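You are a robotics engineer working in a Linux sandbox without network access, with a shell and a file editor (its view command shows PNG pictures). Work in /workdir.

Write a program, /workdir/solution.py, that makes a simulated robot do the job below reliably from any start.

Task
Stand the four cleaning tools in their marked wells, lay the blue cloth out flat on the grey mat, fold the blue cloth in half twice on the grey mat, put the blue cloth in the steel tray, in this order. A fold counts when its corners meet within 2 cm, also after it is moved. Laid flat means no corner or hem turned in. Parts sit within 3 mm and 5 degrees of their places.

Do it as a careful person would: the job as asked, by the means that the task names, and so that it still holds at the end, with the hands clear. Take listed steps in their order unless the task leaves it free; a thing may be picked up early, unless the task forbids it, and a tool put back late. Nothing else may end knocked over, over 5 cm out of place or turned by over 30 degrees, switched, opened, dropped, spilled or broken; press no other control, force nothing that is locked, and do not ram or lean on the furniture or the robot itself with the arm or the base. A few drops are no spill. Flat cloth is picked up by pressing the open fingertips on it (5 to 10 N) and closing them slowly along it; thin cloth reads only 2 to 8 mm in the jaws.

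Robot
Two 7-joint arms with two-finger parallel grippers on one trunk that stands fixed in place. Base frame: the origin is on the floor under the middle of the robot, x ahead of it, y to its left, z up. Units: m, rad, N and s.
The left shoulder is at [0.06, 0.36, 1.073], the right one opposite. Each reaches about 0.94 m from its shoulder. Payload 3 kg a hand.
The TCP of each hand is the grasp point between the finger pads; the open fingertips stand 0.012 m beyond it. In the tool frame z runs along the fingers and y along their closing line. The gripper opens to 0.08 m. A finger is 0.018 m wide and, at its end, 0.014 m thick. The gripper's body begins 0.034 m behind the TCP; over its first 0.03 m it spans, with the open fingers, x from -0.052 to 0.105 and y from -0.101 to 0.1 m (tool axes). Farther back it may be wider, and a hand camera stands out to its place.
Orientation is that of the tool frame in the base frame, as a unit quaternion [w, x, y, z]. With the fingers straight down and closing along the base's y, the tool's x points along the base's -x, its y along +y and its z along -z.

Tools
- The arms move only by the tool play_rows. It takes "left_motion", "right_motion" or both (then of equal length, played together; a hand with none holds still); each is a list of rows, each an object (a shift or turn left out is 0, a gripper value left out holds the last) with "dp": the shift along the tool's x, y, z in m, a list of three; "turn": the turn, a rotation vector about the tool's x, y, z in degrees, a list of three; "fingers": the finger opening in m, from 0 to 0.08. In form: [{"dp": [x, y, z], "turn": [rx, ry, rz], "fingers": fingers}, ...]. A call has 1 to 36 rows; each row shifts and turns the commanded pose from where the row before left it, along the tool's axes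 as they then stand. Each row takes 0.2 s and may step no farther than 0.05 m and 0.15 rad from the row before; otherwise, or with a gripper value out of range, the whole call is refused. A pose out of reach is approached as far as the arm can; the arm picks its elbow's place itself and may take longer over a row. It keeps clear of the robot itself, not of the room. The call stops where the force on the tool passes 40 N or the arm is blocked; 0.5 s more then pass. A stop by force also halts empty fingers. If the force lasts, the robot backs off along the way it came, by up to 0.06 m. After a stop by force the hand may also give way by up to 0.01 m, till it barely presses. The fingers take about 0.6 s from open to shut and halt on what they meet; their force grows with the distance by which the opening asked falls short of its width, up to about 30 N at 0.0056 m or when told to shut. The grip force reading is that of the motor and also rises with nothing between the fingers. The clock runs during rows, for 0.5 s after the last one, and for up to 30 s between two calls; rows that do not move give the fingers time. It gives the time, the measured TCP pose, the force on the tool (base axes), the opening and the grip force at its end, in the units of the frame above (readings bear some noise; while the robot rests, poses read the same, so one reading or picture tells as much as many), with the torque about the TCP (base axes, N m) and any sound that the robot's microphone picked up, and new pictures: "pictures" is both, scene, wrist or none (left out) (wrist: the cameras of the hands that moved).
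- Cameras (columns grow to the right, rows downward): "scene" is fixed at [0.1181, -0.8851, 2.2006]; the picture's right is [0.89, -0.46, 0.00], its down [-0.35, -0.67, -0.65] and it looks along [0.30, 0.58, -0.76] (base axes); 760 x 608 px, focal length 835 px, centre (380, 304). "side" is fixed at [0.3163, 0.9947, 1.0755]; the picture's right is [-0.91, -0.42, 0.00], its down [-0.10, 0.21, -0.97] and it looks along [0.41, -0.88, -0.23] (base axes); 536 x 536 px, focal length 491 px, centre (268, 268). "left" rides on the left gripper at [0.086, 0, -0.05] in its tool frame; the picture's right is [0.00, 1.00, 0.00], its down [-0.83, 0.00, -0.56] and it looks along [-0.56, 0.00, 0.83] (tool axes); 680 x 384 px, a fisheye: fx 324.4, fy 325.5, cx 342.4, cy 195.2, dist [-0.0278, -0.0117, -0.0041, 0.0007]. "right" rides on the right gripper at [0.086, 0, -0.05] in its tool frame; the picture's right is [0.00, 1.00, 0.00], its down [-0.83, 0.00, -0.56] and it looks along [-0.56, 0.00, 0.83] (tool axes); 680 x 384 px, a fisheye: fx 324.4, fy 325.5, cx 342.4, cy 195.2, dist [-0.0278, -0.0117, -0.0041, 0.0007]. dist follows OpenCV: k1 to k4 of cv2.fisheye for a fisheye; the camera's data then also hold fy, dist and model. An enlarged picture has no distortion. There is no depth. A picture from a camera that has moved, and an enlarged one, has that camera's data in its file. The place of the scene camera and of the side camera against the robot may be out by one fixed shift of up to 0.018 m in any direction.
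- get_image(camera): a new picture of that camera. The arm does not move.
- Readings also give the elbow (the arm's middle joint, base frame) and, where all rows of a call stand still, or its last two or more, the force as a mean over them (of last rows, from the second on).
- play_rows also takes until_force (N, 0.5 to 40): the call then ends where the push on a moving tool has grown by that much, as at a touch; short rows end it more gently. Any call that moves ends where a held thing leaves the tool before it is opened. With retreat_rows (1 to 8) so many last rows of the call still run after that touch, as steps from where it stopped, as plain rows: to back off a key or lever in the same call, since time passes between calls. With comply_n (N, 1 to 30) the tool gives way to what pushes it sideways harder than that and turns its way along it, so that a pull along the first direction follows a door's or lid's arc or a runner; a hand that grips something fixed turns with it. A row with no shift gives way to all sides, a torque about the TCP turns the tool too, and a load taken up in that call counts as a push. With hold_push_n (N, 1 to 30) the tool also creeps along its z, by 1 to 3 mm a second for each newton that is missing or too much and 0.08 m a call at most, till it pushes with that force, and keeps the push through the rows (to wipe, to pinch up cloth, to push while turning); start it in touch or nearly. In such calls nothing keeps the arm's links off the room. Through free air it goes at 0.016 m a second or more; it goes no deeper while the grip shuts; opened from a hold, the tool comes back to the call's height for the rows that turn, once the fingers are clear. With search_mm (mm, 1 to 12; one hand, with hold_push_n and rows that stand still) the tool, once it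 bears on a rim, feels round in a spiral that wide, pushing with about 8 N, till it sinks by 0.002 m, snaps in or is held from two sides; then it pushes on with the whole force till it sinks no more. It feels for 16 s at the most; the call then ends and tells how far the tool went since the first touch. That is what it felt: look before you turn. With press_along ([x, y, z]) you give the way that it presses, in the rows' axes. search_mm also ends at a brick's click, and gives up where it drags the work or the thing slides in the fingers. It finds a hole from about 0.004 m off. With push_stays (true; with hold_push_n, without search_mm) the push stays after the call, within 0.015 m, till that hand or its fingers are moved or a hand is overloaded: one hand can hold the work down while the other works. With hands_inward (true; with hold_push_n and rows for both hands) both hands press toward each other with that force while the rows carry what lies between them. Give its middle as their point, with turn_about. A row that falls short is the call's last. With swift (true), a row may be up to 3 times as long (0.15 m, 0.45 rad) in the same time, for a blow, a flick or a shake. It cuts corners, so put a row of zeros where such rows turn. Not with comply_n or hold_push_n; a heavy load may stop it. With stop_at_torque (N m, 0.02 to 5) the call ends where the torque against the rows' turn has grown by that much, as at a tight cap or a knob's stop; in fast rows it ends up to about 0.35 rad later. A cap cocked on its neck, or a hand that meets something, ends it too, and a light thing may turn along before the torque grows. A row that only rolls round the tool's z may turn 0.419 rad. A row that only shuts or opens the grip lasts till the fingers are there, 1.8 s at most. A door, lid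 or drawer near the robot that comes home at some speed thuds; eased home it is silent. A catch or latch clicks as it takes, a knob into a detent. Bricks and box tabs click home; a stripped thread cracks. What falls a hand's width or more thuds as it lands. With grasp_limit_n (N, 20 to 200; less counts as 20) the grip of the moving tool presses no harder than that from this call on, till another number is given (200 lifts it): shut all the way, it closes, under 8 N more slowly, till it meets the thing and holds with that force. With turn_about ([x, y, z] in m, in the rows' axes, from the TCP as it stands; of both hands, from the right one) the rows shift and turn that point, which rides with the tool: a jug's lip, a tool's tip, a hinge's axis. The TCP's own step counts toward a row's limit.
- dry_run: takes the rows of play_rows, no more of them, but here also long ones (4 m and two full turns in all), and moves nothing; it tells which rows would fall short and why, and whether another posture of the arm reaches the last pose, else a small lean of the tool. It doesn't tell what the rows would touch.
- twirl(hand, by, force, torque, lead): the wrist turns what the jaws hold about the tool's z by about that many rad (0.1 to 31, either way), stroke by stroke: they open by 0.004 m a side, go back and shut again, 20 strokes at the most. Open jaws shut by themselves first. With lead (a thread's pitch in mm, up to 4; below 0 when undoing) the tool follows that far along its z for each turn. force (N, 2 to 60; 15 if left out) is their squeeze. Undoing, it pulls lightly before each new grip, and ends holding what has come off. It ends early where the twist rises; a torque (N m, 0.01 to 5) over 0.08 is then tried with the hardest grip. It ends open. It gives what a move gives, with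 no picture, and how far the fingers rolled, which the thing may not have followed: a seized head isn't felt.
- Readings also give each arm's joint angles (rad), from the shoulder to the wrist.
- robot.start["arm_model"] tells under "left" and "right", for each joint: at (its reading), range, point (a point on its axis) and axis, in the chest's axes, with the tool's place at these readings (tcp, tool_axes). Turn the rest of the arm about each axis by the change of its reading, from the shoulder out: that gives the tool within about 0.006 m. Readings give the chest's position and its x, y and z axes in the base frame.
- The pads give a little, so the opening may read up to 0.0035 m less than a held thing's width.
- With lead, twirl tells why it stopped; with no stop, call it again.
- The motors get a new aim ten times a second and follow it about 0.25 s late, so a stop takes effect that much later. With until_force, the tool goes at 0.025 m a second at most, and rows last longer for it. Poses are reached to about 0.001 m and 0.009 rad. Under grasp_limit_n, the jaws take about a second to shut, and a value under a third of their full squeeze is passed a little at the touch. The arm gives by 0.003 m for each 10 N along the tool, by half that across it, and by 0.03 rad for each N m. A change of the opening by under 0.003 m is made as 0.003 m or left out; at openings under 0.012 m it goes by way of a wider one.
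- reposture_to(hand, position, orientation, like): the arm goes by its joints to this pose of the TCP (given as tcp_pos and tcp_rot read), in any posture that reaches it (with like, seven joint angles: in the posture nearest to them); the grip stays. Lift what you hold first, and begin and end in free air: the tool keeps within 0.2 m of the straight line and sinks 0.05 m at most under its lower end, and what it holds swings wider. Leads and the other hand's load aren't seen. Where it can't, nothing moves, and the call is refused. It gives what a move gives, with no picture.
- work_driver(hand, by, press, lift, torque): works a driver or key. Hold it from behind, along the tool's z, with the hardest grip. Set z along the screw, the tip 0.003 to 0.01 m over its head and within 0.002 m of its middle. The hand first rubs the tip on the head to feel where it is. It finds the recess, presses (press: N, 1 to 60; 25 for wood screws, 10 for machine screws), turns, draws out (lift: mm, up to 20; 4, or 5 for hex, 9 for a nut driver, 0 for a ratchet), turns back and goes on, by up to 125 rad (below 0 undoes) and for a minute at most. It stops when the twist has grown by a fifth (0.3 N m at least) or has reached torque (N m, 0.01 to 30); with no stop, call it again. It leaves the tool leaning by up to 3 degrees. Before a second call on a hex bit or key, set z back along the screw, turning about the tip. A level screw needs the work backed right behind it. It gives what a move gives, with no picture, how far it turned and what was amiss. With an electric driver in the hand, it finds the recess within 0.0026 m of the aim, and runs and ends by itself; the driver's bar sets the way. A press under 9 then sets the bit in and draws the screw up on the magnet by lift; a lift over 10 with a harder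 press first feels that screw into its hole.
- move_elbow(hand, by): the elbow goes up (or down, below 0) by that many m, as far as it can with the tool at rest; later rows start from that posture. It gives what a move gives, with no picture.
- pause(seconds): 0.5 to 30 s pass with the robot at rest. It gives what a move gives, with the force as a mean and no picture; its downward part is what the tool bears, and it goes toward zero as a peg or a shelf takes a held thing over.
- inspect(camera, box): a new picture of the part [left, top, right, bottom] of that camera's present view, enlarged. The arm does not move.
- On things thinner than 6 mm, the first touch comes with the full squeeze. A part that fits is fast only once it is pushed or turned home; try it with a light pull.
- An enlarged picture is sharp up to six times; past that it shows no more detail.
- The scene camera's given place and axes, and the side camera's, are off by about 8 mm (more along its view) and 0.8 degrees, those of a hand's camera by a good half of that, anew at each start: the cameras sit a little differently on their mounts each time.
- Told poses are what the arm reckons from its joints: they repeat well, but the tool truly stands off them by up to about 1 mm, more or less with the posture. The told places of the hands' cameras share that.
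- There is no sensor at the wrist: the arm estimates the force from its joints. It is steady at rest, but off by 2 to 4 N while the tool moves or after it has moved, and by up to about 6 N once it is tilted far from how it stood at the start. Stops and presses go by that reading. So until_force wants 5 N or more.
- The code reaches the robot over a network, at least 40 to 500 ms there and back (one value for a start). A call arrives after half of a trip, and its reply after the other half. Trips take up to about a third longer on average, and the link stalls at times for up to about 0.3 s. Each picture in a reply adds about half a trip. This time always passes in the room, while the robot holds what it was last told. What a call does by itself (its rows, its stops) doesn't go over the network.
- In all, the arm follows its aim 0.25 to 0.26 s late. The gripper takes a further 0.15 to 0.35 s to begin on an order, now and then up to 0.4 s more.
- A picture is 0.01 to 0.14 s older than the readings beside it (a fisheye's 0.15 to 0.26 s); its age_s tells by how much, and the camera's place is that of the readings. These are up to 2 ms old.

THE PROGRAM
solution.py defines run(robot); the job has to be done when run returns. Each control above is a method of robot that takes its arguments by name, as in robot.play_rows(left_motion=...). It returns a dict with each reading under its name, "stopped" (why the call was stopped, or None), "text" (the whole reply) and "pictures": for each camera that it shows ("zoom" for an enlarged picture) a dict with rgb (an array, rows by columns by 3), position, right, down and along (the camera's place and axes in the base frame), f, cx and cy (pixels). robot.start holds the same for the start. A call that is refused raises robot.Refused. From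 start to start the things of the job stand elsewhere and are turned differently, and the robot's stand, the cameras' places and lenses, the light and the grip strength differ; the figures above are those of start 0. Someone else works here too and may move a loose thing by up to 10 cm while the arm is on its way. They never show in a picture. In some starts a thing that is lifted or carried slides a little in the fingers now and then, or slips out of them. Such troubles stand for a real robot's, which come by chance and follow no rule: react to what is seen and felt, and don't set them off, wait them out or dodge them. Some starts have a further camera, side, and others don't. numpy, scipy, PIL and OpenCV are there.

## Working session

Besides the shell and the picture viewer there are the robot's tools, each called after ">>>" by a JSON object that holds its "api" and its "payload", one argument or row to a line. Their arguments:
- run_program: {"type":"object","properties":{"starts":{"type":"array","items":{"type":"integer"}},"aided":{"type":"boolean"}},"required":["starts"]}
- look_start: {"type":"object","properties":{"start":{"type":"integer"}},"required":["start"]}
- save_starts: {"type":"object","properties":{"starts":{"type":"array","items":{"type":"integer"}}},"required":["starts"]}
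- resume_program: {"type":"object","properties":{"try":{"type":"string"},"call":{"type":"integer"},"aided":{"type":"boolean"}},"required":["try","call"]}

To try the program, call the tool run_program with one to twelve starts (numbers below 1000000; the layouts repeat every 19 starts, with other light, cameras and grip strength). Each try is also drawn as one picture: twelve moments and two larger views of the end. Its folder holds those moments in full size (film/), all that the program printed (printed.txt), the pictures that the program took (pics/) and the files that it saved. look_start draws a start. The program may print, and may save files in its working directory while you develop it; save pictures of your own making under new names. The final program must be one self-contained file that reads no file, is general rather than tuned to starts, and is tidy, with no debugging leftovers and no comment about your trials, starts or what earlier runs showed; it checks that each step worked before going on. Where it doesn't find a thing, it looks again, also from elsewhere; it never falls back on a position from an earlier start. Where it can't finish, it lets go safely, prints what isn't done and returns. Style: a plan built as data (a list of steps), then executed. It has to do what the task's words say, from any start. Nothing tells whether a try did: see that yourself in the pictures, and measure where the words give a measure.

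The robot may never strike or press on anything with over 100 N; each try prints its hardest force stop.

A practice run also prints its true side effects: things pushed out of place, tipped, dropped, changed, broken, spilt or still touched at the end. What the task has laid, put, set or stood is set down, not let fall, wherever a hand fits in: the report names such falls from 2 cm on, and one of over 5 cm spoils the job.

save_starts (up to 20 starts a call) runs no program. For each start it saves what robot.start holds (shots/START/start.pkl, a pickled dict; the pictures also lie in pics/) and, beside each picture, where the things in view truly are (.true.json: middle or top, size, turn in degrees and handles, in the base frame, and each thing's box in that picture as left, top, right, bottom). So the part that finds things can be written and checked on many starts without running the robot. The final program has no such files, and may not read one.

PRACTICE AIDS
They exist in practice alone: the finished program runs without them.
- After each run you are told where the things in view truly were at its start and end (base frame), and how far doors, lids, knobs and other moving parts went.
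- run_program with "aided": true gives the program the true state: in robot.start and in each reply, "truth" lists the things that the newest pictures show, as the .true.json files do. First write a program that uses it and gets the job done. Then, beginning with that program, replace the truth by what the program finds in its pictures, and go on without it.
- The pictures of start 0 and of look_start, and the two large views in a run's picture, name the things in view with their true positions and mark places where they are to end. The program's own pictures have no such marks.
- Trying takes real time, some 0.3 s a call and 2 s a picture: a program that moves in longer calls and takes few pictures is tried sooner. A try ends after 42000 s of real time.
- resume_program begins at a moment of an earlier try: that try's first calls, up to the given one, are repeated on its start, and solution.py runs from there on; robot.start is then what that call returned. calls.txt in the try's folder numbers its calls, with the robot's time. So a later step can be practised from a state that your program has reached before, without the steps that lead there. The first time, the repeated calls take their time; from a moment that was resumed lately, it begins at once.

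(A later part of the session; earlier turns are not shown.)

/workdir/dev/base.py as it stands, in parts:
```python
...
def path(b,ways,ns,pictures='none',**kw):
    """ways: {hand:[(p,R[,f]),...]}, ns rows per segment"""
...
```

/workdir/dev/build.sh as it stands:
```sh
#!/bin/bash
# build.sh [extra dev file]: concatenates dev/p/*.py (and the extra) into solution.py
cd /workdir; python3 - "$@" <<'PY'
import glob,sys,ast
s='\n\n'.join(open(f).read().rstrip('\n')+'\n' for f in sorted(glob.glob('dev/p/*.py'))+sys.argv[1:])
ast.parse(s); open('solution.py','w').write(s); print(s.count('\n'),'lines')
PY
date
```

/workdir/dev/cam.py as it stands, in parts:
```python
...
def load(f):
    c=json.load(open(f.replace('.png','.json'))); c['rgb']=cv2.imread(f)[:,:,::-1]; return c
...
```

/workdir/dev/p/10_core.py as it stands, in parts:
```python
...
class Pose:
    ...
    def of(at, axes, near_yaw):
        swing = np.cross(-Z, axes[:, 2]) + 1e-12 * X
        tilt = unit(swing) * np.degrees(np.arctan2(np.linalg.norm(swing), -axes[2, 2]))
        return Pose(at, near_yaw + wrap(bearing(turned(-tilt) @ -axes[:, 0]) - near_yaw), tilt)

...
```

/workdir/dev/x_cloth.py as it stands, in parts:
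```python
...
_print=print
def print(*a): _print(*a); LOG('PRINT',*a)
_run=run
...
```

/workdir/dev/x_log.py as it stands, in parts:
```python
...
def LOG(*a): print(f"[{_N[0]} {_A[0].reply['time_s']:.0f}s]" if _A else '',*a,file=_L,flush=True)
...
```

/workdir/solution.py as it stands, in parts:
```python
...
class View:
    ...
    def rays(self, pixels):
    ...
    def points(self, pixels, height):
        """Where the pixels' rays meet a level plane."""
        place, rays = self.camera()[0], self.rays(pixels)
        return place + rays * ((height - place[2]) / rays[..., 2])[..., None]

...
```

>>> {"api": "run_program", "payload": {
  "starts": [19,20,21,22,23,24,25,26,27,28,33,37],
  "aided": true
}}

```text
start 19: the program crashed; ended at 0 s after 0 calls; force stops 0; side effects: none; picture: runs/038_start19/film.png
truly, at the start (base frame, m): dust blower middle [0.562, 0.526, 0.797], turned 94.0 degrees; dropper bottle middle [0.863, 0.533, 0.785], turned 16.0 degrees; swab tube middle [0.634, 0.5, 0.789], turned -106.0 degrees; lens brush middle [0.76, 0.489, 0.791], turned -67.0 degrees; blue cloth middle [0.635, -0.203, 0.746], its own corners [[0.568, -0.313, 0.741], [0.723, -0.35, 0.741], [0.626, -0.121, 0.749], [0.561, -0.049, 0.741]], 51% lying open; grey mat top [0.718, 0.165, 0.742], turned -90.0 degrees; steel tray top [0.863, -0.16, 0.744], turned -90.0 degrees
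truly, at the end (base frame, m): dust blower middle [0.562, 0.526, 0.797], turned 94.0 degrees; dropper bottle middle [0.863, 0.533, 0.785], turned 16.0 degrees; swab tube middle [0.634, 0.5, 0.789], turned -106.0 degrees; lens brush middle [0.76, 0.489, 0.791], turned -67.0 degrees; blue cloth middle [0.635, -0.203, 0.746], its own corners [[0.568, -0.313, 0.741], [0.723, -0.35, 0.741], [0.626, -0.121, 0.749], [0.561, -0.049, 0.741]], 51% lying open; grey mat top [0.718, 0.165, 0.742], turned -90.0 degrees; steel tray top [0.863, -0.16, 0.744], turned -90.0 degrees
Traceback (most recent call last):
  File "solution.py", line 1624, in guarded
    try: f(*a)
         ~^^^^
  File "solution.py", line 1557, in run
    if works(robot, step.action, step.check):
       ~~~~~^^^^^^^^^^^^^^^^^^^^^^^^^^^^^^^^
  File "solution.py", line 1545, in works
    action()
    ~~~~~~^^
  File "solution.py", line 1660, in g
    def g(): LOG('=====',st.goal); return f()
             ~~~^^^^^^^^^^^^^^^^^
  File "solution.py", line 1572, in LOG
    def LOG(*a): print(f"[{_N[0]} {_A[0].reply['time_s']:.0f}s]" if _A else '',*a,file=_L,flush=True)
                 ~~~~~^^^^^^^^^^^^^^^^^^^^^^^^^^^^^^^^^^^^^^^^^^^^^^^^^^^^^^^^^^^^^^^^^^^^^^^^^^^^^^^
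TypeError: print() got an unexpected keyword argument 'file'

During handling of the above exception, another exception occurred:

Traceback (most recent call last):
  File "solution.py", line 1669, in run
    guarded(_run,robot); C=TC()
    ~~~~~~~^^^^^^^^^^^^
  File "solution.py", line 1625, in guarded
    except Exception as e: LOG(traceback.format_exc()); print('EXC',repr(e))
                           ~~~^^^^^^^^^^^^^^^^^^^^^^^^
  File "solution.py", line 1572, in LOG
    def LOG(*a): print(f"[{_N[0]} {_A[0].reply['time_s']:.0f}s]" if _A else '',*a,file=_L,flush=True)
                 ~~~~~^^^^^^^^^^^^^^^^^^^^^^^^^^^^^^^^^^^^^^^^^^^^^^^^^^^^^^^^^^^^^^^^^^^^^^^^^^^^^^^
TypeError: print() got an unexpected keyword argument 'file'

start 20: the program crashed; ended at 0 s after 0 calls; force stops 0; side effects: none; picture: runs/038_start20/film.png
truly, at the start (base frame, m): dust blower middle [0.792, 0.562, 0.797], turned 124.0 degrees; dropper bottle middle [0.695, 0.59, 0.785], turned -121.0 degrees; swab tube middle [0.73, 0.542, 0.789], turned -91.0 degrees; lens brush middle [0.694, 0.522, 0.791], turned -84.0 degrees; blue cloth middle [0.565, -0.153, 0.746], its own corners [[0.492, -0.26, 0.741], [0.644, -0.306, 0.741], [0.561, -0.072, 0.749], [0.501, 0.004, 0.741]], 51% lying open; grey mat top [0.668, 0.215, 0.742], turned -90.0 degrees; steel tray top [0.813, -0.11, 0.744], turned -90.0 degrees; steel tray middle [0.813, -0.11, 0.752], turned -90.0 degrees
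truly, at the end (base frame, m): dust blower middle [0.792, 0.562, 0.797], turned 124.0 degrees; dropper bottle middle [0.695, 0.59, 0.785], turned -121.0 degrees; swab tube middle [0.73, 0.542, 0.789], turned -91.0 degrees; lens brush middle [0.694, 0.522, 0.791], turned -84.0 degrees; blue cloth middle [0.565, -0.153, 0.746], its own corners [[0.492, -0.26, 0.741], [0.644, -0.306, 0.741], [0.561, -0.072, 0.749], [0.501, 0.004, 0.741]], 51% lying open; grey mat top [0.668, 0.215, 0.742], turned -90.0 degrees; steel tray top [0.813, -0.11, 0.744], turned -90.0 degrees; steel tray middle [0.813, -0.11, 0.752], turned -90.0 degrees
Traceback (most recent call last):
  File "solution.py", line 1624, in guarded
    try: f(*a)
         ~^^^^
  File "solution.py", line 1557, in run
    if works(robot, step.action, step.check):
       ~~~~~^^^^^^^^^^^^^^^^^^^^^^^^^^^^^^^^
  File "solution.py", line 1545, in works
    action()
    ~~~~~~^^
  File "solution.py", line 1660, in g
    def g(): LOG('=====',st.goal); return f()
             ~~~^^^^^^^^^^^^^^^^^
  File "solution.py", line 1572, in LOG
    def LOG(*a): print(f"[{_N[0]} {_A[0].reply['time_s']:.0f}s]" if _A else '',*a,file=_L,flush=True)
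                 ~~~~~^^^^^^^^^^^^^^^^^^^^^^^^^^^^^^^^^^^^^^^^^^^^^^^^^^^^^^^^^^^^^^^^^^^^^^^^^^^^^^^
TypeError: print() got an unexpected keyword argument 'file'

During handling of the above exception, another exception occurred:

Traceback (most recent call last):
  File "solution.py", line 1669, in run
    guarded(_run,robot); C=TC()
    ~~~~~~~^^^^^^^^^^^^
  File "solution.py", line 1625, in guarded
    except Exception as e: LOG(traceback.format_exc()); print('EXC',repr(e))
                           ~~~^^^^^^^^^^^^^^^^^^^^^^^^
  File "solution.py", line 1572, in LOG
    def LOG(*a): print(f"[{_N[0]} {_A[0].reply['time_s']:.0f}s]" if _A else '',*a,file=_L,flush=True)
                 ~~~~~^^^^^^^^^^^^^^^^^^^^^^^^^^^^^^^^^^^^^^^^^^^^^^^^^^^^^^^^^^^^^^^^^^^^^^^^^^^^^^^
TypeError: print() got an unexpected keyword argument 'file'

start 21: the program crashed; ended at 0 s after 0 calls; force stops 0; side effects: none; picture: runs/038_start21/film.png
truly, at the start (base frame, m): dust blower middle [0.591, 0.404, 0.797], turned 59.0 degrees; dropper bottle middle [0.826, 0.402, 0.785], turned -64.0 degrees; swab tube middle [0.75, 0.365, 0.789], turned -91.0 degrees; lens brush middle [0.688, 0.413, 0.791], turned -91.0 degrees; blue cloth middle [0.591, -0.299, 0.746], its own corners [[0.503, -0.394, 0.741], [0.647, -0.462, 0.741], [0.598, -0.218, 0.75], [0.55, -0.134, 0.741]], 50% lying open; grey mat top [0.718, 0.065, 0.742], turned -90.0 degrees; steel tray top [0.863, -0.26, 0.744], turned -90.0 degrees
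truly, at the end (base frame, m): dust blower middle [0.591, 0.404, 0.797], turned 59.0 degrees; dropper bottle middle [0.826, 0.402, 0.785], turned -64.0 degrees; swab tube middle [0.75, 0.365, 0.789], turned -91.0 degrees; lens brush middle [0.688, 0.413, 0.791], turned -91.0 degrees; blue cloth middle [0.591, -0.299, 0.746], its own corners [[0.503, -0.394, 0.741], [0.647, -0.462, 0.741], [0.598, -0.218, 0.75], [0.55, -0.134, 0.741]], 50% lying open; grey mat top [0.718, 0.065, 0.742], turned -90.0 degrees; steel tray top [0.863, -0.26, 0.744], turned -90.0 degrees
Traceback (most recent call last):
  File "solution.py", line 1624, in guarded
    try: f(*a)
         ~^^^^
  File "solution.py", line 1557, in run
    if works(robot, step.action, step.check):
       ~~~~~^^^^^^^^^^^^^^^^^^^^^^^^^^^^^^^^
  File "solution.py", line 1545, in works
    action()
    ~~~~~~^^
  File "solution.py", line 1660, in g
    def g(): LOG('=====',st.goal); return f()
             ~~~^^^^^^^^^^^^^^^^^
  File "solution.py", line 1572, in LOG
    def LOG(*a): print(f"[{_N[0]} {_A[0].reply['time_s']:.0f}s]" if _A else '',*a,file=_L,flush=True)
                 ~~~~~^^^^^^^^^^^^^^^^^^^^^^^^^^^^^^^^^^^^^^^^^^^^^^^^^^^^^^^^^^^^^^^^^^^^^^^^^^^^^^^
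TypeError: print() got an unexpected keyword argument 'file'

During handling of the above exception, another exception occurred:

Traceback (most recent call last):
  File "solution.py", line 1669, in run
    guarded(_run,robot); C=TC()
    ~~~~~~~^^^^^^^^^^^^
  File "solution.py", line 1625, in guarded
    except Exception as e: LOG(traceback.format_exc()); print('EXC',repr(e))
                           ~~~^^^^^^^^^^^^^^^^^^^^^^^^
  File "solution.py", line 1572, in LOG
    def LOG(*a): print(f"[{_N[0]} {_A[0].reply['time_s']:.0f}s]" if _A else '',*a,file=_L,flush=True)
                 ~~~~~^^^^^^^^^^^^^^^^^^^^^^^^^^^^^^^^^^^^^^^^^^^^^^^^^^^^^^^^^^^^^^^^^^^^^^^^^^^^^^^
TypeError: print() got an unexpected keyword argument 'file'

start 22: the program crashed; ended at 0 s after 0 calls; force stops 0; side effects: none; picture: runs/038_start22/film.png
truly, at the start (base frame, m): dust blower middle [0.575, 0.518, 0.797], turned 129.0 degrees; dropper bottle middle [0.842, 0.517, 0.785], turned 152.0 degrees; swab tube middle [0.763, 0.512, 0.789], turned -84.0 degrees; lens brush middle [0.635, 0.493, 0.791], turned -96.0 degrees; blue cloth middle [0.601, -0.191, 0.746], its own corners [[0.514, -0.286, 0.741], [0.659, -0.353, 0.741], [0.609, -0.109, 0.749], [0.559, -0.026, 0.741]], 51% lying open; grey mat top [0.718, 0.165, 0.742], turned -90.0 degrees; steel tray top [0.863, -0.16, 0.744], turned -90.0 degrees; steel tray middle [0.863, -0.16, 0.752], turned -90.0 degrees
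truly, at the end (base frame, m): dust blower middle [0.575, 0.518, 0.797], turned 129.0 degrees; dropper bottle middle [0.842, 0.517, 0.785], turned 152.0 degrees; swab tube middle [0.763, 0.512, 0.789], turned -84.0 degrees; lens brush middle [0.635, 0.493, 0.791], turned -96.0 degrees; blue cloth middle [0.601, -0.191, 0.746], its own corners [[0.514, -0.286, 0.741], [0.659, -0.353, 0.741], [0.609, -0.109, 0.749], [0.559, -0.026, 0.741]], 51% lying open; grey mat top [0.718, 0.165, 0.742], turned -90.0 degrees; steel tray top [0.863, -0.16, 0.744], turned -90.0 degrees; steel tray middle [0.863, -0.16, 0.752], turned -90.0 degrees
Traceback (most recent call last):
  File "solution.py", line 1624, in guarded
    try: f(*a)
         ~^^^^
  File "solution.py", line 1557, in run
    if works(robot, step.action, step.check):
       ~~~~~^^^^^^^^^^^^^^^^^^^^^^^^^^^^^^^^
  File "solution.py", line 1545, in works
    action()
    ~~~~~~^^
  File "solution.py", line 1660, in g
    def g(): LOG('=====',st.goal); return f()
             ~~~^^^^^^^^^^^^^^^^^
  File "solution.py", line 1572, in LOG
    def LOG(*a): print(f"[{_N[0]} {_A[0].reply['time_s']:.0f}s]" if _A else '',*a,file=_L,flush=True)
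                 ~~~~~^^^^^^^^^^^^^^^^^^^^^^^^^^^^^^^^^^^^^^^^^^^^^^^^^^^^^^^^^^^^^^^^^^^^^^^^^^^^^^^
TypeError: print() got an unexpected keyword argument 'file'

During handling of the above exception, another exception occurred:

Traceback (most recent call last):
  File "solution.py", line 1669, in run
    guarded(_run,robot); C=TC()
    ~~~~~~~^^^^^^^^^^^^
  File "solution.py", line 1625, in guarded
    except Exception as e: LOG(traceback.format_exc()); print('EXC',repr(e))
                           ~~~^^^^^^^^^^^^^^^^^^^^^^^^
  File "solution.py", line 1572, in LOG
    def LOG(*a): print(f"[{_N[0]} {_A[0].reply['time_s']:.0f}s]" if _A else '',*a,file=_L,flush=True)
                 ~~~~~^^^^^^^^^^^^^^^^^^^^^^^^^^^^^^^^^^^^^^^^^^^^^^^^^^^^^^^^^^^^^^^^^^^^^^^^^^^^^^^
TypeError: print() got an unexpected keyword argument 'file'

start 23: the program crashed; ended at 0 s after 0 calls; force stops 0; side effects: none; picture: runs/038_start23/film.png
truly, at the start (base frame, m): dust blower middle [0.569, 0.405, 0.797], turned 84.0 degrees; dropper bottle middle [0.563, 0.329, 0.785], turned 33.0 degrees; swab tube middle [0.782, 0.366, 0.789], turned -86.0 degrees; lens brush middle [0.655, 0.413, 0.791], turned -71.0 degrees; blue cloth middle [0.621, -0.3, 0.746], its own corners [[0.561, -0.414, 0.741], [0.718, -0.443, 0.741], [0.607, -0.22, 0.749], [0.539, -0.152, 0.741]], 51% lying open; grey mat top [0.718, 0.065, 0.742], turned -90.0 degrees; steel tray top [0.863, -0.26, 0.744], turned -90.0 degrees; thumb nut middle [0.718, 0.598, 0.746], turned 90.0 degrees; steel tray middle [0.863, -0.26, 0.752], turned -90.0 degrees; thumb nut middle [0.788, 0.598, 0.746], turned 90.0 degrees
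truly, at the end (base frame, m): dust blower middle [0.569, 0.405, 0.797], turned 84.0 degrees; dropper bottle middle [0.563, 0.329, 0.785], turned 33.0 degrees; swab tube middle [0.782, 0.366, 0.789], turned -86.0 degrees; lens brush middle [0.655, 0.413, 0.791], turned -71.0 degrees; blue cloth middle [0.621, -0.3, 0.746], its own corners [[0.561, -0.414, 0.741], [0.718, -0.443, 0.741], [0.607, -0.22, 0.749], [0.539, -0.152, 0.741]], 51% lying open; grey mat top [0.718, 0.065, 0.742], turned -90.0 degrees; steel tray top [0.863, -0.26, 0.744], turned -90.0 degrees; thumb nut middle [0.718, 0.598, 0.746], turned 90.0 degrees; steel tray middle [0.863, -0.26, 0.752], turned -90.0 degrees; thumb nut middle [0.788, 0.598, 0.746], turned 90.0 degrees
Traceback (most recent call last):
  File "solution.py", line 1624, in guarded
    try: f(*a)
         ~^^^^
  File "solution.py", line 1557, in run
    if works(robot, step.action, step.check):
       ~~~~~^^^^^^^^^^^^^^^^^^^^^^^^^^^^^^^^
  File "solution.py", line 1545, in works
    action()
    ~~~~~~^^
  File "solution.py", line 1660, in g
    def g(): LOG('=====',st.goal); return f()
             ~~~^^^^^^^^^^^^^^^^^
  File "solution.py", line 1572, in LOG
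    def LOG(*a): print(f"[{_N[0]} {_A[0].reply['time_s']:.0f}s]" if _A else '',*a,file=_L,flush=True)
                 ~~~~~^^^^^^^^^^^^^^^^^^^^^^^^^^^^^^^^^^^^^^^^^^^^^^^^^^^^^^^^^^^^^^^^^^^^^^^^^^^^^^^
TypeError: print() got an unexpected keyword argument 'file'

During handling of the above exception, another exception occurred:

Traceback (most recent call last):
  File "solution.py", line 1669, in run
    guarded(_run,robot); C=TC()
    ~~~~~~~^^^^^^^^^^^^
  File "solution.py", line 1625, in guarded
    except Exception as e: LOG(traceback.format_exc()); print('EXC',repr(e))
                           ~~~^^^^^^^^^^^^^^^^^^^^^^^^
  File "solution.py", line 1572, in LOG
    def LOG(*a): print(f"[{_N[0]} {_A[0].reply['time_s']:.0f}s]" if _A else '',*a,file=_L,flush=True)
                 ~~~~~^^^^^^^^^^^^^^^^^^^^^^^^^^^^^^^^^^^^^^^^^^^^^^^^^^^^^^^^^^^^^^^^^^^^^^^^^^^^^^^
TypeError: print() got an unexpected keyword argument 'file'

start 24: the program crashed; ended at 0 s after 0 calls; force stops 0; side effects: none; picture: runs/038_start24/film.png
truly, at the start (base frame, m): dust blower middle [0.397, 0.436, 0.797], turned -87.0 degrees; dropper bottle middle [0.774, 0.473, 0.785], turned 68.0 degrees; swab tube middle [0.562, 0.49, 0.789], turned -58.0 degrees; lens brush middle [0.464, 0.42, 0.791], turned -97.0 degrees; blue cloth middle [0.434, -0.216, 0.746], its own corners [[0.363, -0.328, 0.741], [0.521, -0.365, 0.741], [0.426, -0.135, 0.749], [0.362, -0.062, 0.741]], 51% lying open; grey mat top [0.568, 0.115, 0.742], turned -90.0 degrees; steel tray top [0.713, -0.21, 0.744], turned -90.0 degrees; steel tray middle [0.713, -0.21, 0.752], turned -90.0 degrees
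truly, at the end (base frame, m): dust blower middle [0.397, 0.436, 0.797], turned -87.0 degrees; dropper bottle middle [0.774, 0.473, 0.785], turned 68.0 degrees; swab tube middle [0.562, 0.49, 0.789], turned -58.0 degrees; lens brush middle [0.464, 0.42, 0.791], turned -97.0 degrees; blue cloth middle [0.434, -0.216, 0.746], its own corners [[0.363, -0.328, 0.741], [0.521, -0.365, 0.741], [0.426, -0.135, 0.749], [0.362, -0.062, 0.741]], 51% lying open; grey mat top [0.568, 0.115, 0.742], turned -90.0 degrees; steel tray top [0.713, -0.21, 0.744], turned -90.0 degrees; steel tray middle [0.713, -0.21, 0.752], turned -90.0 degrees
Traceback (most recent call last):
  File "solution.py", line 1624, in guarded
    try: f(*a)
         ~^^^^
  File "solution.py", line 1557, in run
    if works(robot, step.action, step.check):
       ~~~~~^^^^^^^^^^^^^^^^^^^^^^^^^^^^^^^^
  File "solution.py", line 1545, in works
    action()
    ~~~~~~^^
  File "solution.py", line 1660, in g
    def g(): LOG('=====',st.goal); return f()
             ~~~^^^^^^^^^^^^^^^^^
  File "solution.py", line 1572, in LOG
    def LOG(*a): print(f"[{_N[0]} {_A[0].reply['time_s']:.0f}s]" if _A else '',*a,file=_L,flush=True)
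                 ~~~~~^^^^^^^^^^^^^^^^^^^^^^^^^^^^^^^^^^^^^^^^^^^^^^^^^^^^^^^^^^^^^^^^^^^^^^^^^^^^^^^
TypeError: print() got an unexpected keyword argument 'file'

During handling of the above exception, another exception occurred:

Traceback (most recent call last):
  File "solution.py", line 1669, in run
    guarded(_run,robot); C=TC()
    ~~~~~~~^^^^^^^^^^^^
  File "solution.py", line 1625, in guarded
    except Exception as e: LOG(traceback.format_exc()); print('EXC',repr(e))
                           ~~~^^^^^^^^^^^^^^^^^^^^^^^^
  File "solution.py", line 1572, in LOG
    def LOG(*a): print(f"[{_N[0]} {_A[0].reply['time_s']:.0f}s]" if _A else '',*a,file=_L,flush=True)
                 ~~~~~^^^^^^^^^^^^^^^^^^^^^^^^^^^^^^^^^^^^^^^^^^^^^^^^^^^^^^^^^^^^^^^^^^^^^^^^^^^^^^^
TypeError: print() got an unexpected keyword argument 'file'

start 25: the program crashed; ended at 0 s after 0 calls; force stops 0; side effects: none; picture: runs/038_start25/film.png
truly, at the start (base frame, m): dust blower middle [0.577, 0.46, 0.797], turned 70.0 degrees; dropper bottle middle [0.649, 0.496, 0.785], turned -121.0 degrees; swab tube middle [0.854, 0.47, 0.789], turned -86.0 degrees; lens brush middle [0.751, 0.453, 0.791], turned -117.0 degrees; blue cloth middle [0.628, -0.226, 0.746], its own corners [[0.56, -0.337, 0.741], [0.716, -0.374, 0.741], [0.619, -0.144, 0.749], [0.555, -0.073, 0.741]], 52% lying open; grey mat top [0.768, 0.115, 0.742], turned -90.0 degrees; steel tray top [0.913, -0.21, 0.744], turned -90.0 degrees; thumb nut middle [0.768, 0.648, 0.746], turned 90.0 degrees
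truly, at the end (base frame, m): dust blower middle [0.577, 0.46, 0.797], turned 70.0 degrees; dropper bottle middle [0.649, 0.496, 0.785], turned -121.0 degrees; swab tube middle [0.854, 0.47, 0.789], turned -86.0 degrees; lens brush middle [0.751, 0.453, 0.791], turned -117.0 degrees; blue cloth middle [0.628, -0.226, 0.746], its own corners [[0.56, -0.337, 0.741], [0.716, -0.374, 0.741], [0.619, -0.144, 0.749], [0.555, -0.073, 0.741]], 52% lying open; grey mat top [0.768, 0.115, 0.742], turned -90.0 degrees; steel tray top [0.913, -0.21, 0.744], turned -90.0 degrees; thumb nut middle [0.768, 0.648, 0.746], turned 90.0 degrees
Traceback (most recent call last):
  File "solution.py", line 1624, in guarded
    try: f(*a)
         ~^^^^
  File "solution.py", line 1557, in run
    if works(robot, step.action, step.check):
       ~~~~~^^^^^^^^^^^^^^^^^^^^^^^^^^^^^^^^
  File "solution.py", line 1545, in works
    action()
    ~~~~~~^^
  File "solution.py", line 1660, in g
    def g(): LOG('=====',st.goal); return f()
             ~~~^^^^^^^^^^^^^^^^^
  File "solution.py", line 1572, in LOG
    def LOG(*a): print(f"[{_N[0]} {_A[0].reply['time_s']:.0f}s]" if _A else '',*a,file=_L,flush=True)
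                 ~~~~~^^^^^^^^^^^^^^^^^^^^^^^^^^^^^^^^^^^^^^^^^^^^^^^^^^^^^^^^^^^^^^^^^^^^^^^^^^^^^^^
TypeError: print() got an unexpected keyword argument 'file'

During handling of the above exception, another exception occurred:

Traceback (most recent call last):
  File "solution.py", line 1669, in run
    guarded(_run,robot); C=TC()
    ~~~~~~~^^^^^^^^^^^^
  File "solution.py", line 1625, in guarded
    except Exception as e: LOG(traceback.format_exc()); print('EXC',repr(e))
                           ~~~^^^^^^^^^^^^^^^^^^^^^^^^
  File "solution.py", line 1572, in LOG
    def LOG(*a): print(f"[{_N[0]} {_A[0].reply['time_s']:.0f}s]" if _A else '',*a,file=_L,flush=True)
                 ~~~~~^^^^^^^^^^^^^^^^^^^^^^^^^^^^^^^^^^^^^^^^^^^^^^^^^^^^^^^^^^^^^^^^^^^^^^^^^^^^^^^
TypeError: print() got an unexpected keyword argument 'file'

start 26: the program crashed; ended at 0 s after 0 calls; force stops 0; side effects: none; picture: runs/038_start26/film.png
truly, at the start (base frame, m): dust blower middle [0.524, 0.376, 0.797], turned -86.0 degrees; dropper bottle middle [0.614, 0.437, 0.785], turned 36.0 degrees; swab tube middle [0.744, 0.397, 0.789], turned -72.0 degrees; lens brush middle [0.681, 0.405, 0.791], turned -58.0 degrees; blue cloth middle [0.537, -0.288, 0.746], its own corners [[0.483, -0.405, 0.741], [0.641, -0.425, 0.741], [0.52, -0.208, 0.749], [0.447, -0.144, 0.741]], 51% lying open; grey mat top [0.618, 0.065, 0.742], turned -90.0 degrees; steel tray top [0.763, -0.26, 0.744], turned -90.0 degrees; steel tray middle [0.763, -0.26, 0.752], turned -90.0 degrees; thumb nut middle [0.618, 0.598, 0.746], turned 90.0 degrees; cooling plate middle [0.643, 0.698, 0.745], turned -90.0 degrees
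truly, at the end (base frame, m): dust blower middle [0.524, 0.376, 0.797], turned -86.0 degrees; dropper bottle middle [0.614, 0.437, 0.785], turned 36.0 degrees; swab tube middle [0.744, 0.397, 0.789], turned -72.0 degrees; lens brush middle [0.681, 0.405, 0.791], turned -58.0 degrees; blue cloth middle [0.537, -0.288, 0.746], its own corners [[0.483, -0.405, 0.741], [0.641, -0.425, 0.741], [0.52, -0.208, 0.749], [0.447, -0.144, 0.741]], 51% lying open; grey mat top [0.618, 0.065, 0.742], turned -90.0 degrees; steel tray top [0.763, -0.26, 0.744], turned -90.0 degrees; steel tray middle [0.763, -0.26, 0.752], turned -90.0 degrees; thumb nut middle [0.618, 0.598, 0.746], turned 90.0 degrees; cooling plate middle [0.643, 0.698, 0.745], turned -90.0 degrees
Traceback (most recent call last):
  File "solution.py", line 1624, in guarded
    try: f(*a)
         ~^^^^
  File "solution.py", line 1557, in run
    if works(robot, step.action, step.check):
       ~~~~~^^^^^^^^^^^^^^^^^^^^^^^^^^^^^^^^
  File "solution.py", line 1545, in works
    action()
    ~~~~~~^^
  File "solution.py", line 1660, in g
    def g(): LOG('=====',st.goal); return f()
             ~~~^^^^^^^^^^^^^^^^^
  File "solution.py", line 1572, in LOG
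    def LOG(*a): print(f"[{_N[0]} {_A[0].reply['time_s']:.0f}s]" if _A else '',*a,file=_L,flush=True)
                 ~~~~~^^^^^^^^^^^^^^^^^^^^^^^^^^^^^^^^^^^^^^^^^^^^^^^^^^^^^^^^^^^^^^^^^^^^^^^^^^^^^^^
TypeError: print() got an unexpected keyword argument 'file'

During handling of the above exception, another exception occurred:

Traceback (most recent call last):
  File "solution.py", line 1669, in run
    guarded(_run,robot); C=TC()
    ~~~~~~~^^^^^^^^^^^^
  File "solution.py", line 1625, in guarded
    except Exception as e: LOG(traceback.format_exc()); print('EXC',repr(e))
                           ~~~^^^^^^^^^^^^^^^^^^^^^^^^
  File "solution.py", line 1572, in LOG
    def LOG(*a): print(f"[{_N[0]} {_A[0].reply['time_s']:.0f}s]" if _A else '',*a,file=_L,flush=True)
                 ~~~~~^^^^^^^^^^^^^^^^^^^^^^^^^^^^^^^^^^^^^^^^^^^^^^^^^^^^^^^^^^^^^^^^^^^^^^^^^^^^^^^
TypeError: print() got an unexpected keyword argument 'file'

start 27: the program crashed; ended at 0 s after 0 calls; force stops 0; side effects: none; picture: runs/038_start27/film.png
truly, at the start (base frame, m): dust blower middle [0.487, 0.431, 0.797], turned 128.0 degrees; dropper bottle middle [0.734, 0.406, 0.785], turned 42.0 degrees; swab tube middle [0.601, 0.434, 0.789], turned -103.0 degrees; lens brush middle [0.631, 0.381, 0.791], turned -92.0 degrees; blue cloth middle [0.497, -0.282, 0.746], its own corners [[0.449, -0.404, 0.741], [0.609, -0.414, 0.741], [0.475, -0.204, 0.749], [0.398, -0.144, 0.741]], 51% lying open; grey mat top [0.618, 0.065, 0.742], turned -90.0 degrees; steel tray top [0.763, -0.26, 0.744], turned -90.0 degrees; steel tray middle [0.763, -0.26, 0.752], turned -90.0 degrees; thumb nut middle [0.618, 0.598, 0.746], turned 90.0 degrees
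truly, at the end (base frame, m): dust blower middle [0.487, 0.431, 0.797], turned 128.0 degrees; dropper bottle middle [0.734, 0.406, 0.785], turned 42.0 degrees; swab tube middle [0.601, 0.434, 0.789], turned -103.0 degrees; lens brush middle [0.631, 0.381, 0.791], turned -92.0 degrees; blue cloth middle [0.497, -0.282, 0.746], its own corners [[0.449, -0.404, 0.741], [0.609, -0.414, 0.741], [0.475, -0.204, 0.749], [0.398, -0.144, 0.741]], 51% lying open; grey mat top [0.618, 0.065, 0.742], turned -90.0 degrees; steel tray top [0.763, -0.26, 0.744], turned -90.0 degrees; steel tray middle [0.763, -0.26, 0.752], turned -90.0 degrees; thumb nut middle [0.618, 0.598, 0.746], turned 90.0 degrees
Traceback (most recent call last):
  File "solution.py", line 1624, in guarded
    try: f(*a)
         ~^^^^
  File "solution.py", line 1557, in run
    if works(robot, step.action, step.check):
       ~~~~~^^^^^^^^^^^^^^^^^^^^^^^^^^^^^^^^
  File "solution.py", line 1545, in works
    action()
    ~~~~~~^^
  File "solution.py", line 1660, in g
    def g(): LOG('=====',st.goal); return f()
             ~~~^^^^^^^^^^^^^^^^^
  File "solution.py", line 1572, in LOG
    def LOG(*a): print(f"[{_N[0]} {_A[0].reply['time_s']:.0f}s]" if _A else '',*a,file=_L,flush=True)
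                 ~~~~~^^^^^^^^^^^^^^^^^^^^^^^^^^^^^^^^^^^^^^^^^^^^^^^^^^^^^^^^^^^^^^^^^^^^^^^^^^^^^^^
TypeError: print() got an unexpected keyword argument 'file'

During handling of the above exception, another exception occurred:

Traceback (most recent call last):
  File "solution.py", line 1669, in run
    guarded(_run,robot); C=TC()
    ~~~~~~~^^^^^^^^^^^^
  File "solution.py", line 1625, in guarded
    except Exception as e: LOG(traceback.format_exc()); print('EXC',repr(e))
                           ~~~^^^^^^^^^^^^^^^^^^^^^^^^
  File "solution.py", line 1572, in LOG
    def LOG(*a): print(f"[{_N[0]} {_A[0].reply['time_s']:.0f}s]" if _A else '',*a,file=_L,flush=True)
                 ~~~~~^^^^^^^^^^^^^^^^^^^^^^^^^^^^^^^^^^^^^^^^^^^^^^^^^^^^^^^^^^^^^^^^^^^^^^^^^^^^^^^
TypeError: print() got an unexpected keyword argument 'file'

start 28: the program crashed; ended at 0 s after 0 calls; force stops 0; side effects: none; picture: runs/038_start28/film.png
truly, at the start (base frame, m): dust blower middle [0.56, 0.563, 0.797], turned -99.0 degrees; dropper bottle middle [0.784, 0.498, 0.785], turned -113.0 degrees; swab tube middle [0.839, 0.432, 0.789], turned -56.0 degrees; lens brush middle [0.601, 0.491, 0.791], turned -64.0 degrees; blue cloth middle [0.548, -0.184, 0.746], its own corners [[0.459, -0.277, 0.741], [0.601, -0.348, 0.741], [0.558, -0.103, 0.749], [0.511, -0.018, 0.741]], 51% lying open; grey mat top [0.668, 0.165, 0.742], turned -90.0 degrees; steel tray top [0.813, -0.16, 0.744], turned -90.0 degrees; steel tray middle [0.813, -0.16, 0.752], turned -90.0 degrees
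truly, at the end (base frame, m): dust blower middle [0.56, 0.563, 0.797], turned -99.0 degrees; dropper bottle middle [0.784, 0.498, 0.785], turned -113.0 degrees; swab tube middle [0.839, 0.432, 0.789], turned -56.0 degrees; lens brush middle [0.601, 0.491, 0.791], turned -64.0 degrees; blue cloth middle [0.548, -0.184, 0.746], its own corners [[0.459, -0.277, 0.741], [0.601, -0.348, 0.741], [0.558, -0.103, 0.749], [0.511, -0.018, 0.741]], 51% lying open; grey mat top [0.668, 0.165, 0.742], turned -90.0 degrees; steel tray top [0.813, -0.16, 0.744], turned -90.0 degrees; steel tray middle [0.813, -0.16, 0.752], turned -90.0 degrees
Traceback (most recent call last):
  File "solution.py", line 1624, in guarded
    try: f(*a)
         ~^^^^
  File "solution.py", line 1557, in run
    if works(robot, step.action, step.check):
       ~~~~~^^^^^^^^^^^^^^^^^^^^^^^^^^^^^^^^
  File "solution.py", line 1545, in works
    action()
    ~~~~~~^^
  File "solution.py", line 1660, in g
    def g(): LOG('=====',st.goal); return f()
             ~~~^^^^^^^^^^^^^^^^^
  File "solution.py", line 1572, in LOG
    def LOG(*a): print(f"[{_N[0]} {_A[0].reply['time_s']:.0f}s]" if _A else '',*a,file=_L,flush=True)
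                 ~~~~~^^^^^^^^^^^^^^^^^^^^^^^^^^^^^^^^^^^^^^^^^^^^^^^^^^^^^^^^^^^^^^^^^^^^^^^^^^^^^^^
TypeError: print() got an unexpected keyword argument 'file'

During handling of the above exception, another exception occurred:

Traceback (most recent call last):
  File "solution.py", line 1669, in run
    guarded(_run,robot); C=TC()
    ~~~~~~~^^^^^^^^^^^^
  File "solution.py", line 1625, in guarded
    except Exception as e: LOG(traceback.format_exc()); print('EXC',repr(e))
                           ~~~^^^^^^^^^^^^^^^^^^^^^^^^
  File "solution.py", line 1572, in LOG
    def LOG(*a): print(f"[{_N[0]} {_A[0].reply['time_s']:.0f}s]" if _A else '',*a,file=_L,flush=True)
                 ~~~~~^^^^^^^^^^^^^^^^^^^^^^^^^^^^^^^^^^^^^^^^^^^^^^^^^^^^^^^^^^^^^^^^^^^^^^^^^^^^^^^
TypeError: print() got an unexpected keyword argument 'file'

start 33: the program crashed; ended at 0 s after 0 calls; force stops 0; side effects: none; picture: runs/038_start33/film.png
truly, at the start (base frame, m): dust blower middle [0.789, 0.495, 0.797], turned -8.0 degrees; dropper bottle middle [0.702, 0.55, 0.785], turned 155.0 degrees; swab tube middle [0.646, 0.509, 0.789], turned -107.0 degrees; lens brush middle [0.524, 0.487, 0.791], turned -70.0 degrees; blue cloth middle [0.539, -0.182, 0.746], its own corners [[0.468, -0.293, 0.741], [0.624, -0.333, 0.741], [0.533, -0.1, 0.749], [0.469, -0.028, 0.741]], 51% lying open; grey mat top [0.618, 0.165, 0.742], turned -90.0 degrees; steel tray top [0.763, -0.16, 0.744], turned -90.0 degrees; steel tray middle [0.763, -0.16, 0.752], turned -90.0 degrees; leaflet middle [0.921, 0.233, 0.873], turned -88.0 degrees
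truly, at the end (base frame, m): dust blower middle [0.789, 0.495, 0.797], turned -8.0 degrees; dropper bottle middle [0.702, 0.55, 0.785], turned 155.0 degrees; swab tube middle [0.646, 0.509, 0.789], turned -107.0 degrees; lens brush middle [0.524, 0.487, 0.791], turned -70.0 degrees; blue cloth middle [0.539, -0.182, 0.746], its own corners [[0.468, -0.293, 0.741], [0.624, -0.333, 0.741], [0.533, -0.1, 0.749], [0.469, -0.028, 0.741]], 51% lying open; grey mat top [0.618, 0.165, 0.742], turned -90.0 degrees; steel tray top [0.763, -0.16, 0.744], turned -90.0 degrees; steel tray middle [0.763, -0.16, 0.752], turned -90.0 degrees; leaflet middle [0.921, 0.233, 0.873], turned -88.0 degrees
Traceback (most recent call last):
  File "solution.py", line 1624, in guarded
    try: f(*a)
         ~^^^^
  File "solution.py", line 1557, in run
    if works(robot, step.action, step.check):
       ~~~~~^^^^^^^^^^^^^^^^^^^^^^^^^^^^^^^^
  File "solution.py", line 1545, in works
    action()
    ~~~~~~^^
  File "solution.py", line 1660, in g
    def g(): LOG('=====',st.goal); return f()
             ~~~^^^^^^^^^^^^^^^^^
  File "solution.py", line 1572, in LOG
    def LOG(*a): print(f"[{_N[0]} {_A[0].reply['time_s']:.0f}s]" if _A else '',*a,file=_L,flush=True)
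                 ~~~~~^^^^^^^^^^^^^^^^^^^^^^^^^^^^^^^^^^^^^^^^^^^^^^^^^^^^^^^^^^^^^^^^^^^^^^^^^^^^^^^
TypeError: print() got an unexpected keyword argument 'file'

During handling of the above exception, another exception occurred:

Traceback (most recent call last):
  File "solution.py", line 1669, in run
    guarded(_run,robot); C=TC()
    ~~~~~~~^^^^^^^^^^^^
  File "solution.py", line 1625, in guarded
    except Exception as e: LOG(traceback.format_exc()); print('EXC',repr(e))
                           ~~~^^^^^^^^^^^^^^^^^^^^^^^^
  File "solution.py", line 1572, in LOG
    def LOG(*a): print(f"[{_N[0]} {_A[0].reply['time_s']:.0f}s]" if _A else '',*a,file=_L,flush=True)
                 ~~~~~^^^^^^^^^^^^^^^^^^^^^^^^^^^^^^^^^^^^^^^^^^^^^^^^^^^^^^^^^^^^^^^^^^^^^^^^^^^^^^^
TypeError: print() got an unexpected keyword argument 'file'

start 37: the program crashed; ended at 0 s after 0 calls; force stops 0; side effects: none; picture: runs/038_start37/film.png
truly, at the start (base frame, m): dust blower middle [0.717, 0.352, 0.797], turned -40.0 degrees; dropper bottle middle [0.74, 0.434, 0.785], turned 156.0 degrees; swab tube middle [0.602, 0.435, 0.789], turned -95.0 degrees; lens brush middle [0.535, 0.392, 0.791], turned -89.0 degrees; blue cloth middle [0.418, -0.266, 0.746], its own corners [[0.351, -0.378, 0.741], [0.507, -0.414, 0.741], [0.409, -0.185, 0.749], [0.344, -0.113, 0.741]], 51% lying open; grey mat top [0.568, 0.065, 0.742], turned -90.0 degrees; steel tray top [0.713, -0.26, 0.744], turned -90.0 degrees; steel tray middle [0.713, -0.26, 0.752], turned -90.0 degrees; thumb nut middle [0.568, 0.598, 0.746], turned 90.0 degrees
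truly, at the end (base frame, m): dust blower middle [0.717, 0.352, 0.797], turned -40.0 degrees; dropper bottle middle [0.74, 0.434, 0.785], turned 156.0 degrees; swab tube middle [0.602, 0.435, 0.789], turned -95.0 degrees; lens brush middle [0.535, 0.392, 0.791], turned -89.0 degrees; blue cloth middle [0.418, -0.266, 0.746], its own corners [[0.351, -0.378, 0.741], [0.507, -0.414, 0.741], [0.409, -0.185, 0.749], [0.344, -0.113, 0.741]], 51% lying open; grey mat top [0.568, 0.065, 0.742], turned -90.0 degrees; steel tray top [0.713, -0.26, 0.744], turned -90.0 degrees; steel tray middle [0.713, -0.26, 0.752], turned -90.0 degrees; thumb nut middle [0.568, 0.598, 0.746], turned 90.0 degrees
Traceback (most recent call last):
  File "solution.py", line 1624, in guarded
    try: f(*a)
         ~^^^^
  File "solution.py", line 1557, in run
    if works(robot, step.action, step.check):
       ~~~~~^^^^^^^^^^^^^^^^^^^^^^^^^^^^^^^^
  File "solution.py", line 1545, in works
    action()
    ~~~~~~^^
  File "solution.py", line 1660, in g
    def g(): LOG('=====',st.goal); return f()
             ~~~^^^^^^^^^^^^^^^^^
  File "solution.py", line 1572, in LOG
    def LOG(*a): print(f"[{_N[0]} {_A[0].reply['time_s']:.0f}s]" if _A else '',*a,file=_L,flush=True)
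                 ~~~~~^^^^^^^^^^^^^^^^^^^^^^^^^^^^^^^^^^^^^^^^^^^^^^^^^^^^^^^^^^^^^^^^^^^^^^^^^^^^^^^
TypeError: print() got an unexpected keyword argument 'file'

During handling of the above exception, another exception occurred:

Traceback (most recent call last):
  File "solution.py", line 1669, in run
    guarded(_run,robot); C=TC()
    ~~~~~~~^^^^^^^^^^^^
  File "solution.py", line 1625, in guarded
    except Exception as e: LOG(traceback.format_exc()); print('EXC',repr(e))
                           ~~~^^^^^^^^^^^^^^^^^^^^^^^^
  File "solution.py", line 1572, in LOG
    def LOG(*a): print(f"[{_N[0]} {_A[0].reply['time_s']:.0f}s]" if _A else '',*a,file=_L,flush=True)
                 ~~~~~^^^^^^^^^^^^^^^^^^^^^^^^^^^^^^^^^^^^^^^^^^^^^^^^^^^^^^^^^^^^^^^^^^^^^^^^^^^^^^^
TypeError: print() got an unexpected keyword argument 'file'
```

```bash
cd /workdir; python3 - <<'E'
p='/workdir/dev/x_cloth.py'; s=open(p).read()
s=s.replace("def print(*a): _print(*a); LOG('PRINT',*a)","def print(*a,**k):\n    _print(*a,**k)\n    if not k: LOG('PRINT',*a)")
open(p,'w').write(s)
E
cat > dev/smoke.py <<'E'
"""runs solution.py against a kinematic dummy that draws a flat scene"""
import pickle,os,sys,numpy as np,cv2
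from scipy.spatial.transform import Rotation as Rot
os.makedirs('/tmp/smoke',exist_ok=True); os.chdir('/tmp/smoke')
G={}; exec(compile(open('/workdir/solution.py').read(),'solution.py','exec'),G)
S=pickle.load(open('/workdir/shots/0/start.pkl','rb')); m=np.array([.718,.165,0])
def sq(c,a,b,t=0):
    R=Rot.from_rotvec([0,0,t],degrees=True).as_matrix(); return [m+c+R@np.array([i*a,j*b,0]) for i,j in((1,1),(1,-1),(-1,-1),(-1,1))]
V=lambda x,y:np.array([x,y,0.])
SH={'lay':sq(V(-.1,-.33),.08,.135),'flat':sq(V(-.025,-.026),.137,.137),'half':sq(V(-.1,-.026),.071,.137),'packet':sq(V(-.1,-.095),.071,.071),
    'edge':sq(V(-.085,-.535-.036+.098),.071,.071,33),'tray':sq(V(.145,-.325),.071,.071)}
class Rb:
    class Refused(Exception): pass
    def __init__(s):
        s.start=dict(S); s.o=dict(S); s.state='lay'; s.t=0; s.n=0
    def pic(s,h):
        w,x,y,z=s.o[h+'_tcp_rot']; R=Rot.from_quat([x,y,z,w]).as_matrix(); p=dict(S['pictures'][h])
        p.update(position=s.o[h+'_tcp_pos']+R@[.086,0,-.05],right=R@[0,1,0],down=R@[-.829,0,-.559],along=R@[-.559,0,.829])
        a=G['Arms'].__new__(G['Arms']); a.mount={h:np.zeros(6)}; a.bench_height=.74; v=G['View'].__new__(G['View']); v.arms,v.hand,v.picture,v.tool_axes=a,h,p,R
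        im=np.zeros((384,680,3),np.uint8); im[:]=(150,120,70)
        P=v.points(np.dstack(np.meshgrid(np.arange(680.),np.arange(384.))),0.002); up=v.rays(np.dstack(np.meshgrid(np.arange(680.),np.arange(384.))))[...,2]>0
        def fill(q,c):
            k=~up
            for i in range(4): e=q[(i+1)%4]-q[i]; d=P-q[i]; k=k&(e[0]*d[...,1]-e[1]*d[...,0]<0)
            im[k]=c
        fill(sq(V(.1,0),.33,.535),(60,60,62)); fill(sq(V(0,0),.18,.175),(140,140,140)); fill(sq(V(.145,-.325),.112,.112),(170,150,110)); fill(SH[s.state],(60,100,185))
        p['rgb']=im; return p
    def play_rows(s,pictures='none',**k):
        s.n+=1; o=s.o=dict(s.o); hs=[h for h in('left','right') if h+'_motion' in k]
        assert len({len(k[h+'_motion']) for h in hs})==1
        for h in hs:
            w,x,y,z=o[h+'_tcp_rot']; R=Rot.from_quat([x,y,z,w]); p=np.array(o[h+'_tcp_pos']); assert 0<len(k[h+'_motion'])<=36
            for r in k[h+'_motion']:
                dp=np.array(r.get('dp',[0,0,0])); tn=np.array(r.get('turn',[0,0,0])); assert np.linalg.norm(dp)<=.05 and np.linalg.norm(tn)<=8.59,r
                p=p+R.apply(dp); R=R*Rot.from_rotvec(tn,degrees=True)
                if 'fingers' in r: assert 0<=r['fingers']<=.08; o[h+'_opening']=max(.002,r['fingers'])
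            x,y,z,w=R.as_quat(); o[h+'_tcp_rot']=np.array([w,x,y,z]); o[h+'_tcp_pos']=p; o[h+'_force']=np.array([0,0,k.get('hold_push_n',0)])
        o['time_s']+=.5+.2*len(k[hs[0]+'_motion']); o['stopped']=None; o['text']=''
        o['pictures']={h:s.pic(h) for h in hs} if pictures!='none' else {}
        return o
R=Rb()
def sv(arms,scene):
    scene.mat=m; scene.leaflet=np.array([[2.,2,2]])
    for t,x in zip(G['TOOLS'],(.1075,.0335,-.034,-.0955)): scene.wells[t]=m+V(x,.23); scene.stances[t]=G['Stance'](m+[x,.23,.006],np.array([0,0,1.]))
G['survey']=sv
def after(c,n,st):
    f=getattr(G[c],n)
    def g(s,*a): r=f(s,*a); R.state=st if c!='Folding' or n!='draw_over_mat' else {'lay':'flat','flat':'half'}[R.state]; return r
    setattr(G[c],n,g)
after('Folding','draw_over_mat',0); after('Folding','fold_second','packet'); after('Stowing','slide_to_edge','edge'); after('Stowing','put_in_tray','tray')
G['run'](R); print(R.n,'calls',round(R.o['time_s']),'s')
if os.path.exists('log.txt') and 'Traceback' in open('log.txt').read(): print(open('log.txt').read()[-1200:])
E
dev/build.sh dev/x_log.py dev/x_cloth.py; time python3 dev/smoke.py 2>&1 | tail -12
```

```text
1672 lines
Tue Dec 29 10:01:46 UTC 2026
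    self.follow({hand: [goal] for hand, goal in goals.items()}, [int(count) + 1], fingers, **options)
    ~~~~~~~~~~~^^^^^^^^^^^^^^^^^^^^^^^^^^^^^^^^^^^^^^^^^^^^^^^^^^^^^^^^^^^^^^^^^^^^^^^^^^^^^^^^^^^^^^
  File "solution.py", line 262, in follow
    stop = self.play(self.rows(ways, counts, fingers), **options)
                     ~~~~~~~~~^^^^^^^^^^^^^^^^^^^^^^^
  File "solution.py", line 250, in rows
    count = max(count, int(np.linalg.norm(goal.at - start.at) / 0.048) + 1, int(angle / 7.5) + 1)
                                                                            ~~~^^^^^^^^^^^^^
ValueError: cannot convert float NaN to integer

[3 4s] PRINT EXC ValueError('cannot convert float NaN to integer')

real	0m0.768s
user	0m0.848s
sys	0m0.091s
```

```bash
cd /workdir; grep -A14 Traceback /tmp/smoke/log.txt | grep -v '~~' | tail -9 | cut -c1-150; tail -22 /tmp/smoke/log.txt | head -12 | cut -c1-170;  head -5 /tmp/smoke/log.txt | cut -c1-200
```

```text
  File "solution.py", line 1557, in run
    if works(robot, step.action, step.check):
  File "solution.py", line 1545, in works
    action()
  File "solution.py", line 1660, in g
    def g(): LOG('=====',st.goal); return f()
                                          ~^^
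  File "solution.py", line 776, in set_right_camera
    calibrate(arms, "right", look_round(arms, "right", scene.mat, MAT_VIEWS["right"][::-1]), scene.mat, 0.0007)
                                          ~^^
  File "solution.py", line 776, in set_right_camera
    calibrate(arms, "right", look_round(arms, "right", scene.mat, MAT_VIEWS["right"][::-1]), scene.mat, 0.0007)
                             ~~~~~~~~~~^^^^^^^^^^^^^^^^^^^^^^^^^^^^^^^^^^^^^^^^^^^^^^^^^^^^
  File "solution.py", line 747, in look_round
    return [view for pose in poses for view in arms.look_from({hand: pose.moved(mat)})]
                                               ~~~~~~~~~~~~~~^^^^^^^^^^^^^^^^^^^^^^^^^
  File "solution.py", line 292, in look_from
    self.move({hand: self.in_reach(hand, pose) for hand, pose in poses.items()}, 0.048, WIDE_OPEN)
    ~~~~~~~~~^^^^^^^^^^^^^^^^^^^^^^^^^^^^^^^^^^^^^^^^^^^^^^^^^^^^^^^^^^^^^^^^^^^^^^^^^^^^^^^^^^^^^
  File "solution.py", line 268, in move
    self.follow({hand: [goal] for hand, goal in goals.items()}, [int(count) + 1], fingers, **options)
[0 0s] ===== find the mat and the wells
[0 0s] ===== stand the four tools in their wells
[0 0s] ===== set the right camera by the mat
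[3 4s] Traceback (most recent call last):
  File "solution.py", line 1624, in guarded
```

```bash
cd /workdir; sed -i "s/^G\['run'\](R)/if len(sys.argv)>1: G['run']=G.get('_run',G['run']); np.seterr(all='raise')\nG['run'](R)/" dev/smoke.py; python3 dev/smoke.py x 2>&1 | grep -v '~~\|\^' | tail -7 | cut -c1-160
```

```text
  File "solution.py", line 197, in pose
    return Pose.of(self.reply[hand + "_tcp_pos"] - self.bench_height * Z, axes, self.yaw[hand])
  File "solution.py", line 81, in of
    tilt = unit(swing) * np.degrees(np.arctan2(np.linalg.norm(swing), -axes[2, 2]))
  File "solution.py", line 41, in unit
    return v / np.linalg.norm(v, axis=-1, keepdims=True)
FloatingPointError: invalid value encountered in divide
```

```bash
cd /workdir; sed -i 's|return v / np.linalg.norm(v, axis=-1, keepdims=True)|return v / (np.linalg.norm(v, axis=-1, keepdims=True) + 1e-15)|; s|swing = np.cross(-Z, axes\[:, 2\]) + 1e-12 \* X|swing = np.cross(-Z, axes[:, 2])|' dev/p/10_core.py; dev/build.sh dev/x_log.py dev/x_cloth.py; time python3 dev/smoke.py 2>&1 | tail -12 | cut -c1-200
```

```text
1672 lines
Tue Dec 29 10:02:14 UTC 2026
  File "solution.py", line 1330, in lay_out
    self.draw_over_mat(grips, ((-0.1, 0.3), (0.115, 0.277), (0.115, 0.242), (0.035, 0.172), (-0.045, 0.097),
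    ~~~~~~~~~~~~~~~~~~^^^^^^^^^^^^^^^^^^^^^^^^^^^^^^^^^^^^^^^^^^^^^^^^^^^^^^^^^^^^^^^^^^^^^^^^^^^^^^^^^^^^^^
                               (-0.108, 0.042), (-0.133, 0.019)), [9, 8, 1, 4, 4, 4, 3])
                               ^^^^^^^^^^^^^^^^^^^^^^^^^^^^^^^^^^^^^^^^^^^^^^^^^^^^^^^^^
  File "/workdir/dev/smoke.py", line 48, in g
    def g(s,*a): r=f(s,*a); R.state=st if c!='Folding' or n!='draw_over_mat' else {'lay':'flat','flat':'half'}[R.state]; return r
                                                                                  ~~~~~~~~~~~~~~~~~~~~~~~~~~~~^^^^^^^^^
KeyError: 'half'

[68 125s] PRINT EXC KeyError('half')

real	0m5.992s
user	0m5.774s
sys	0m0.480s
```

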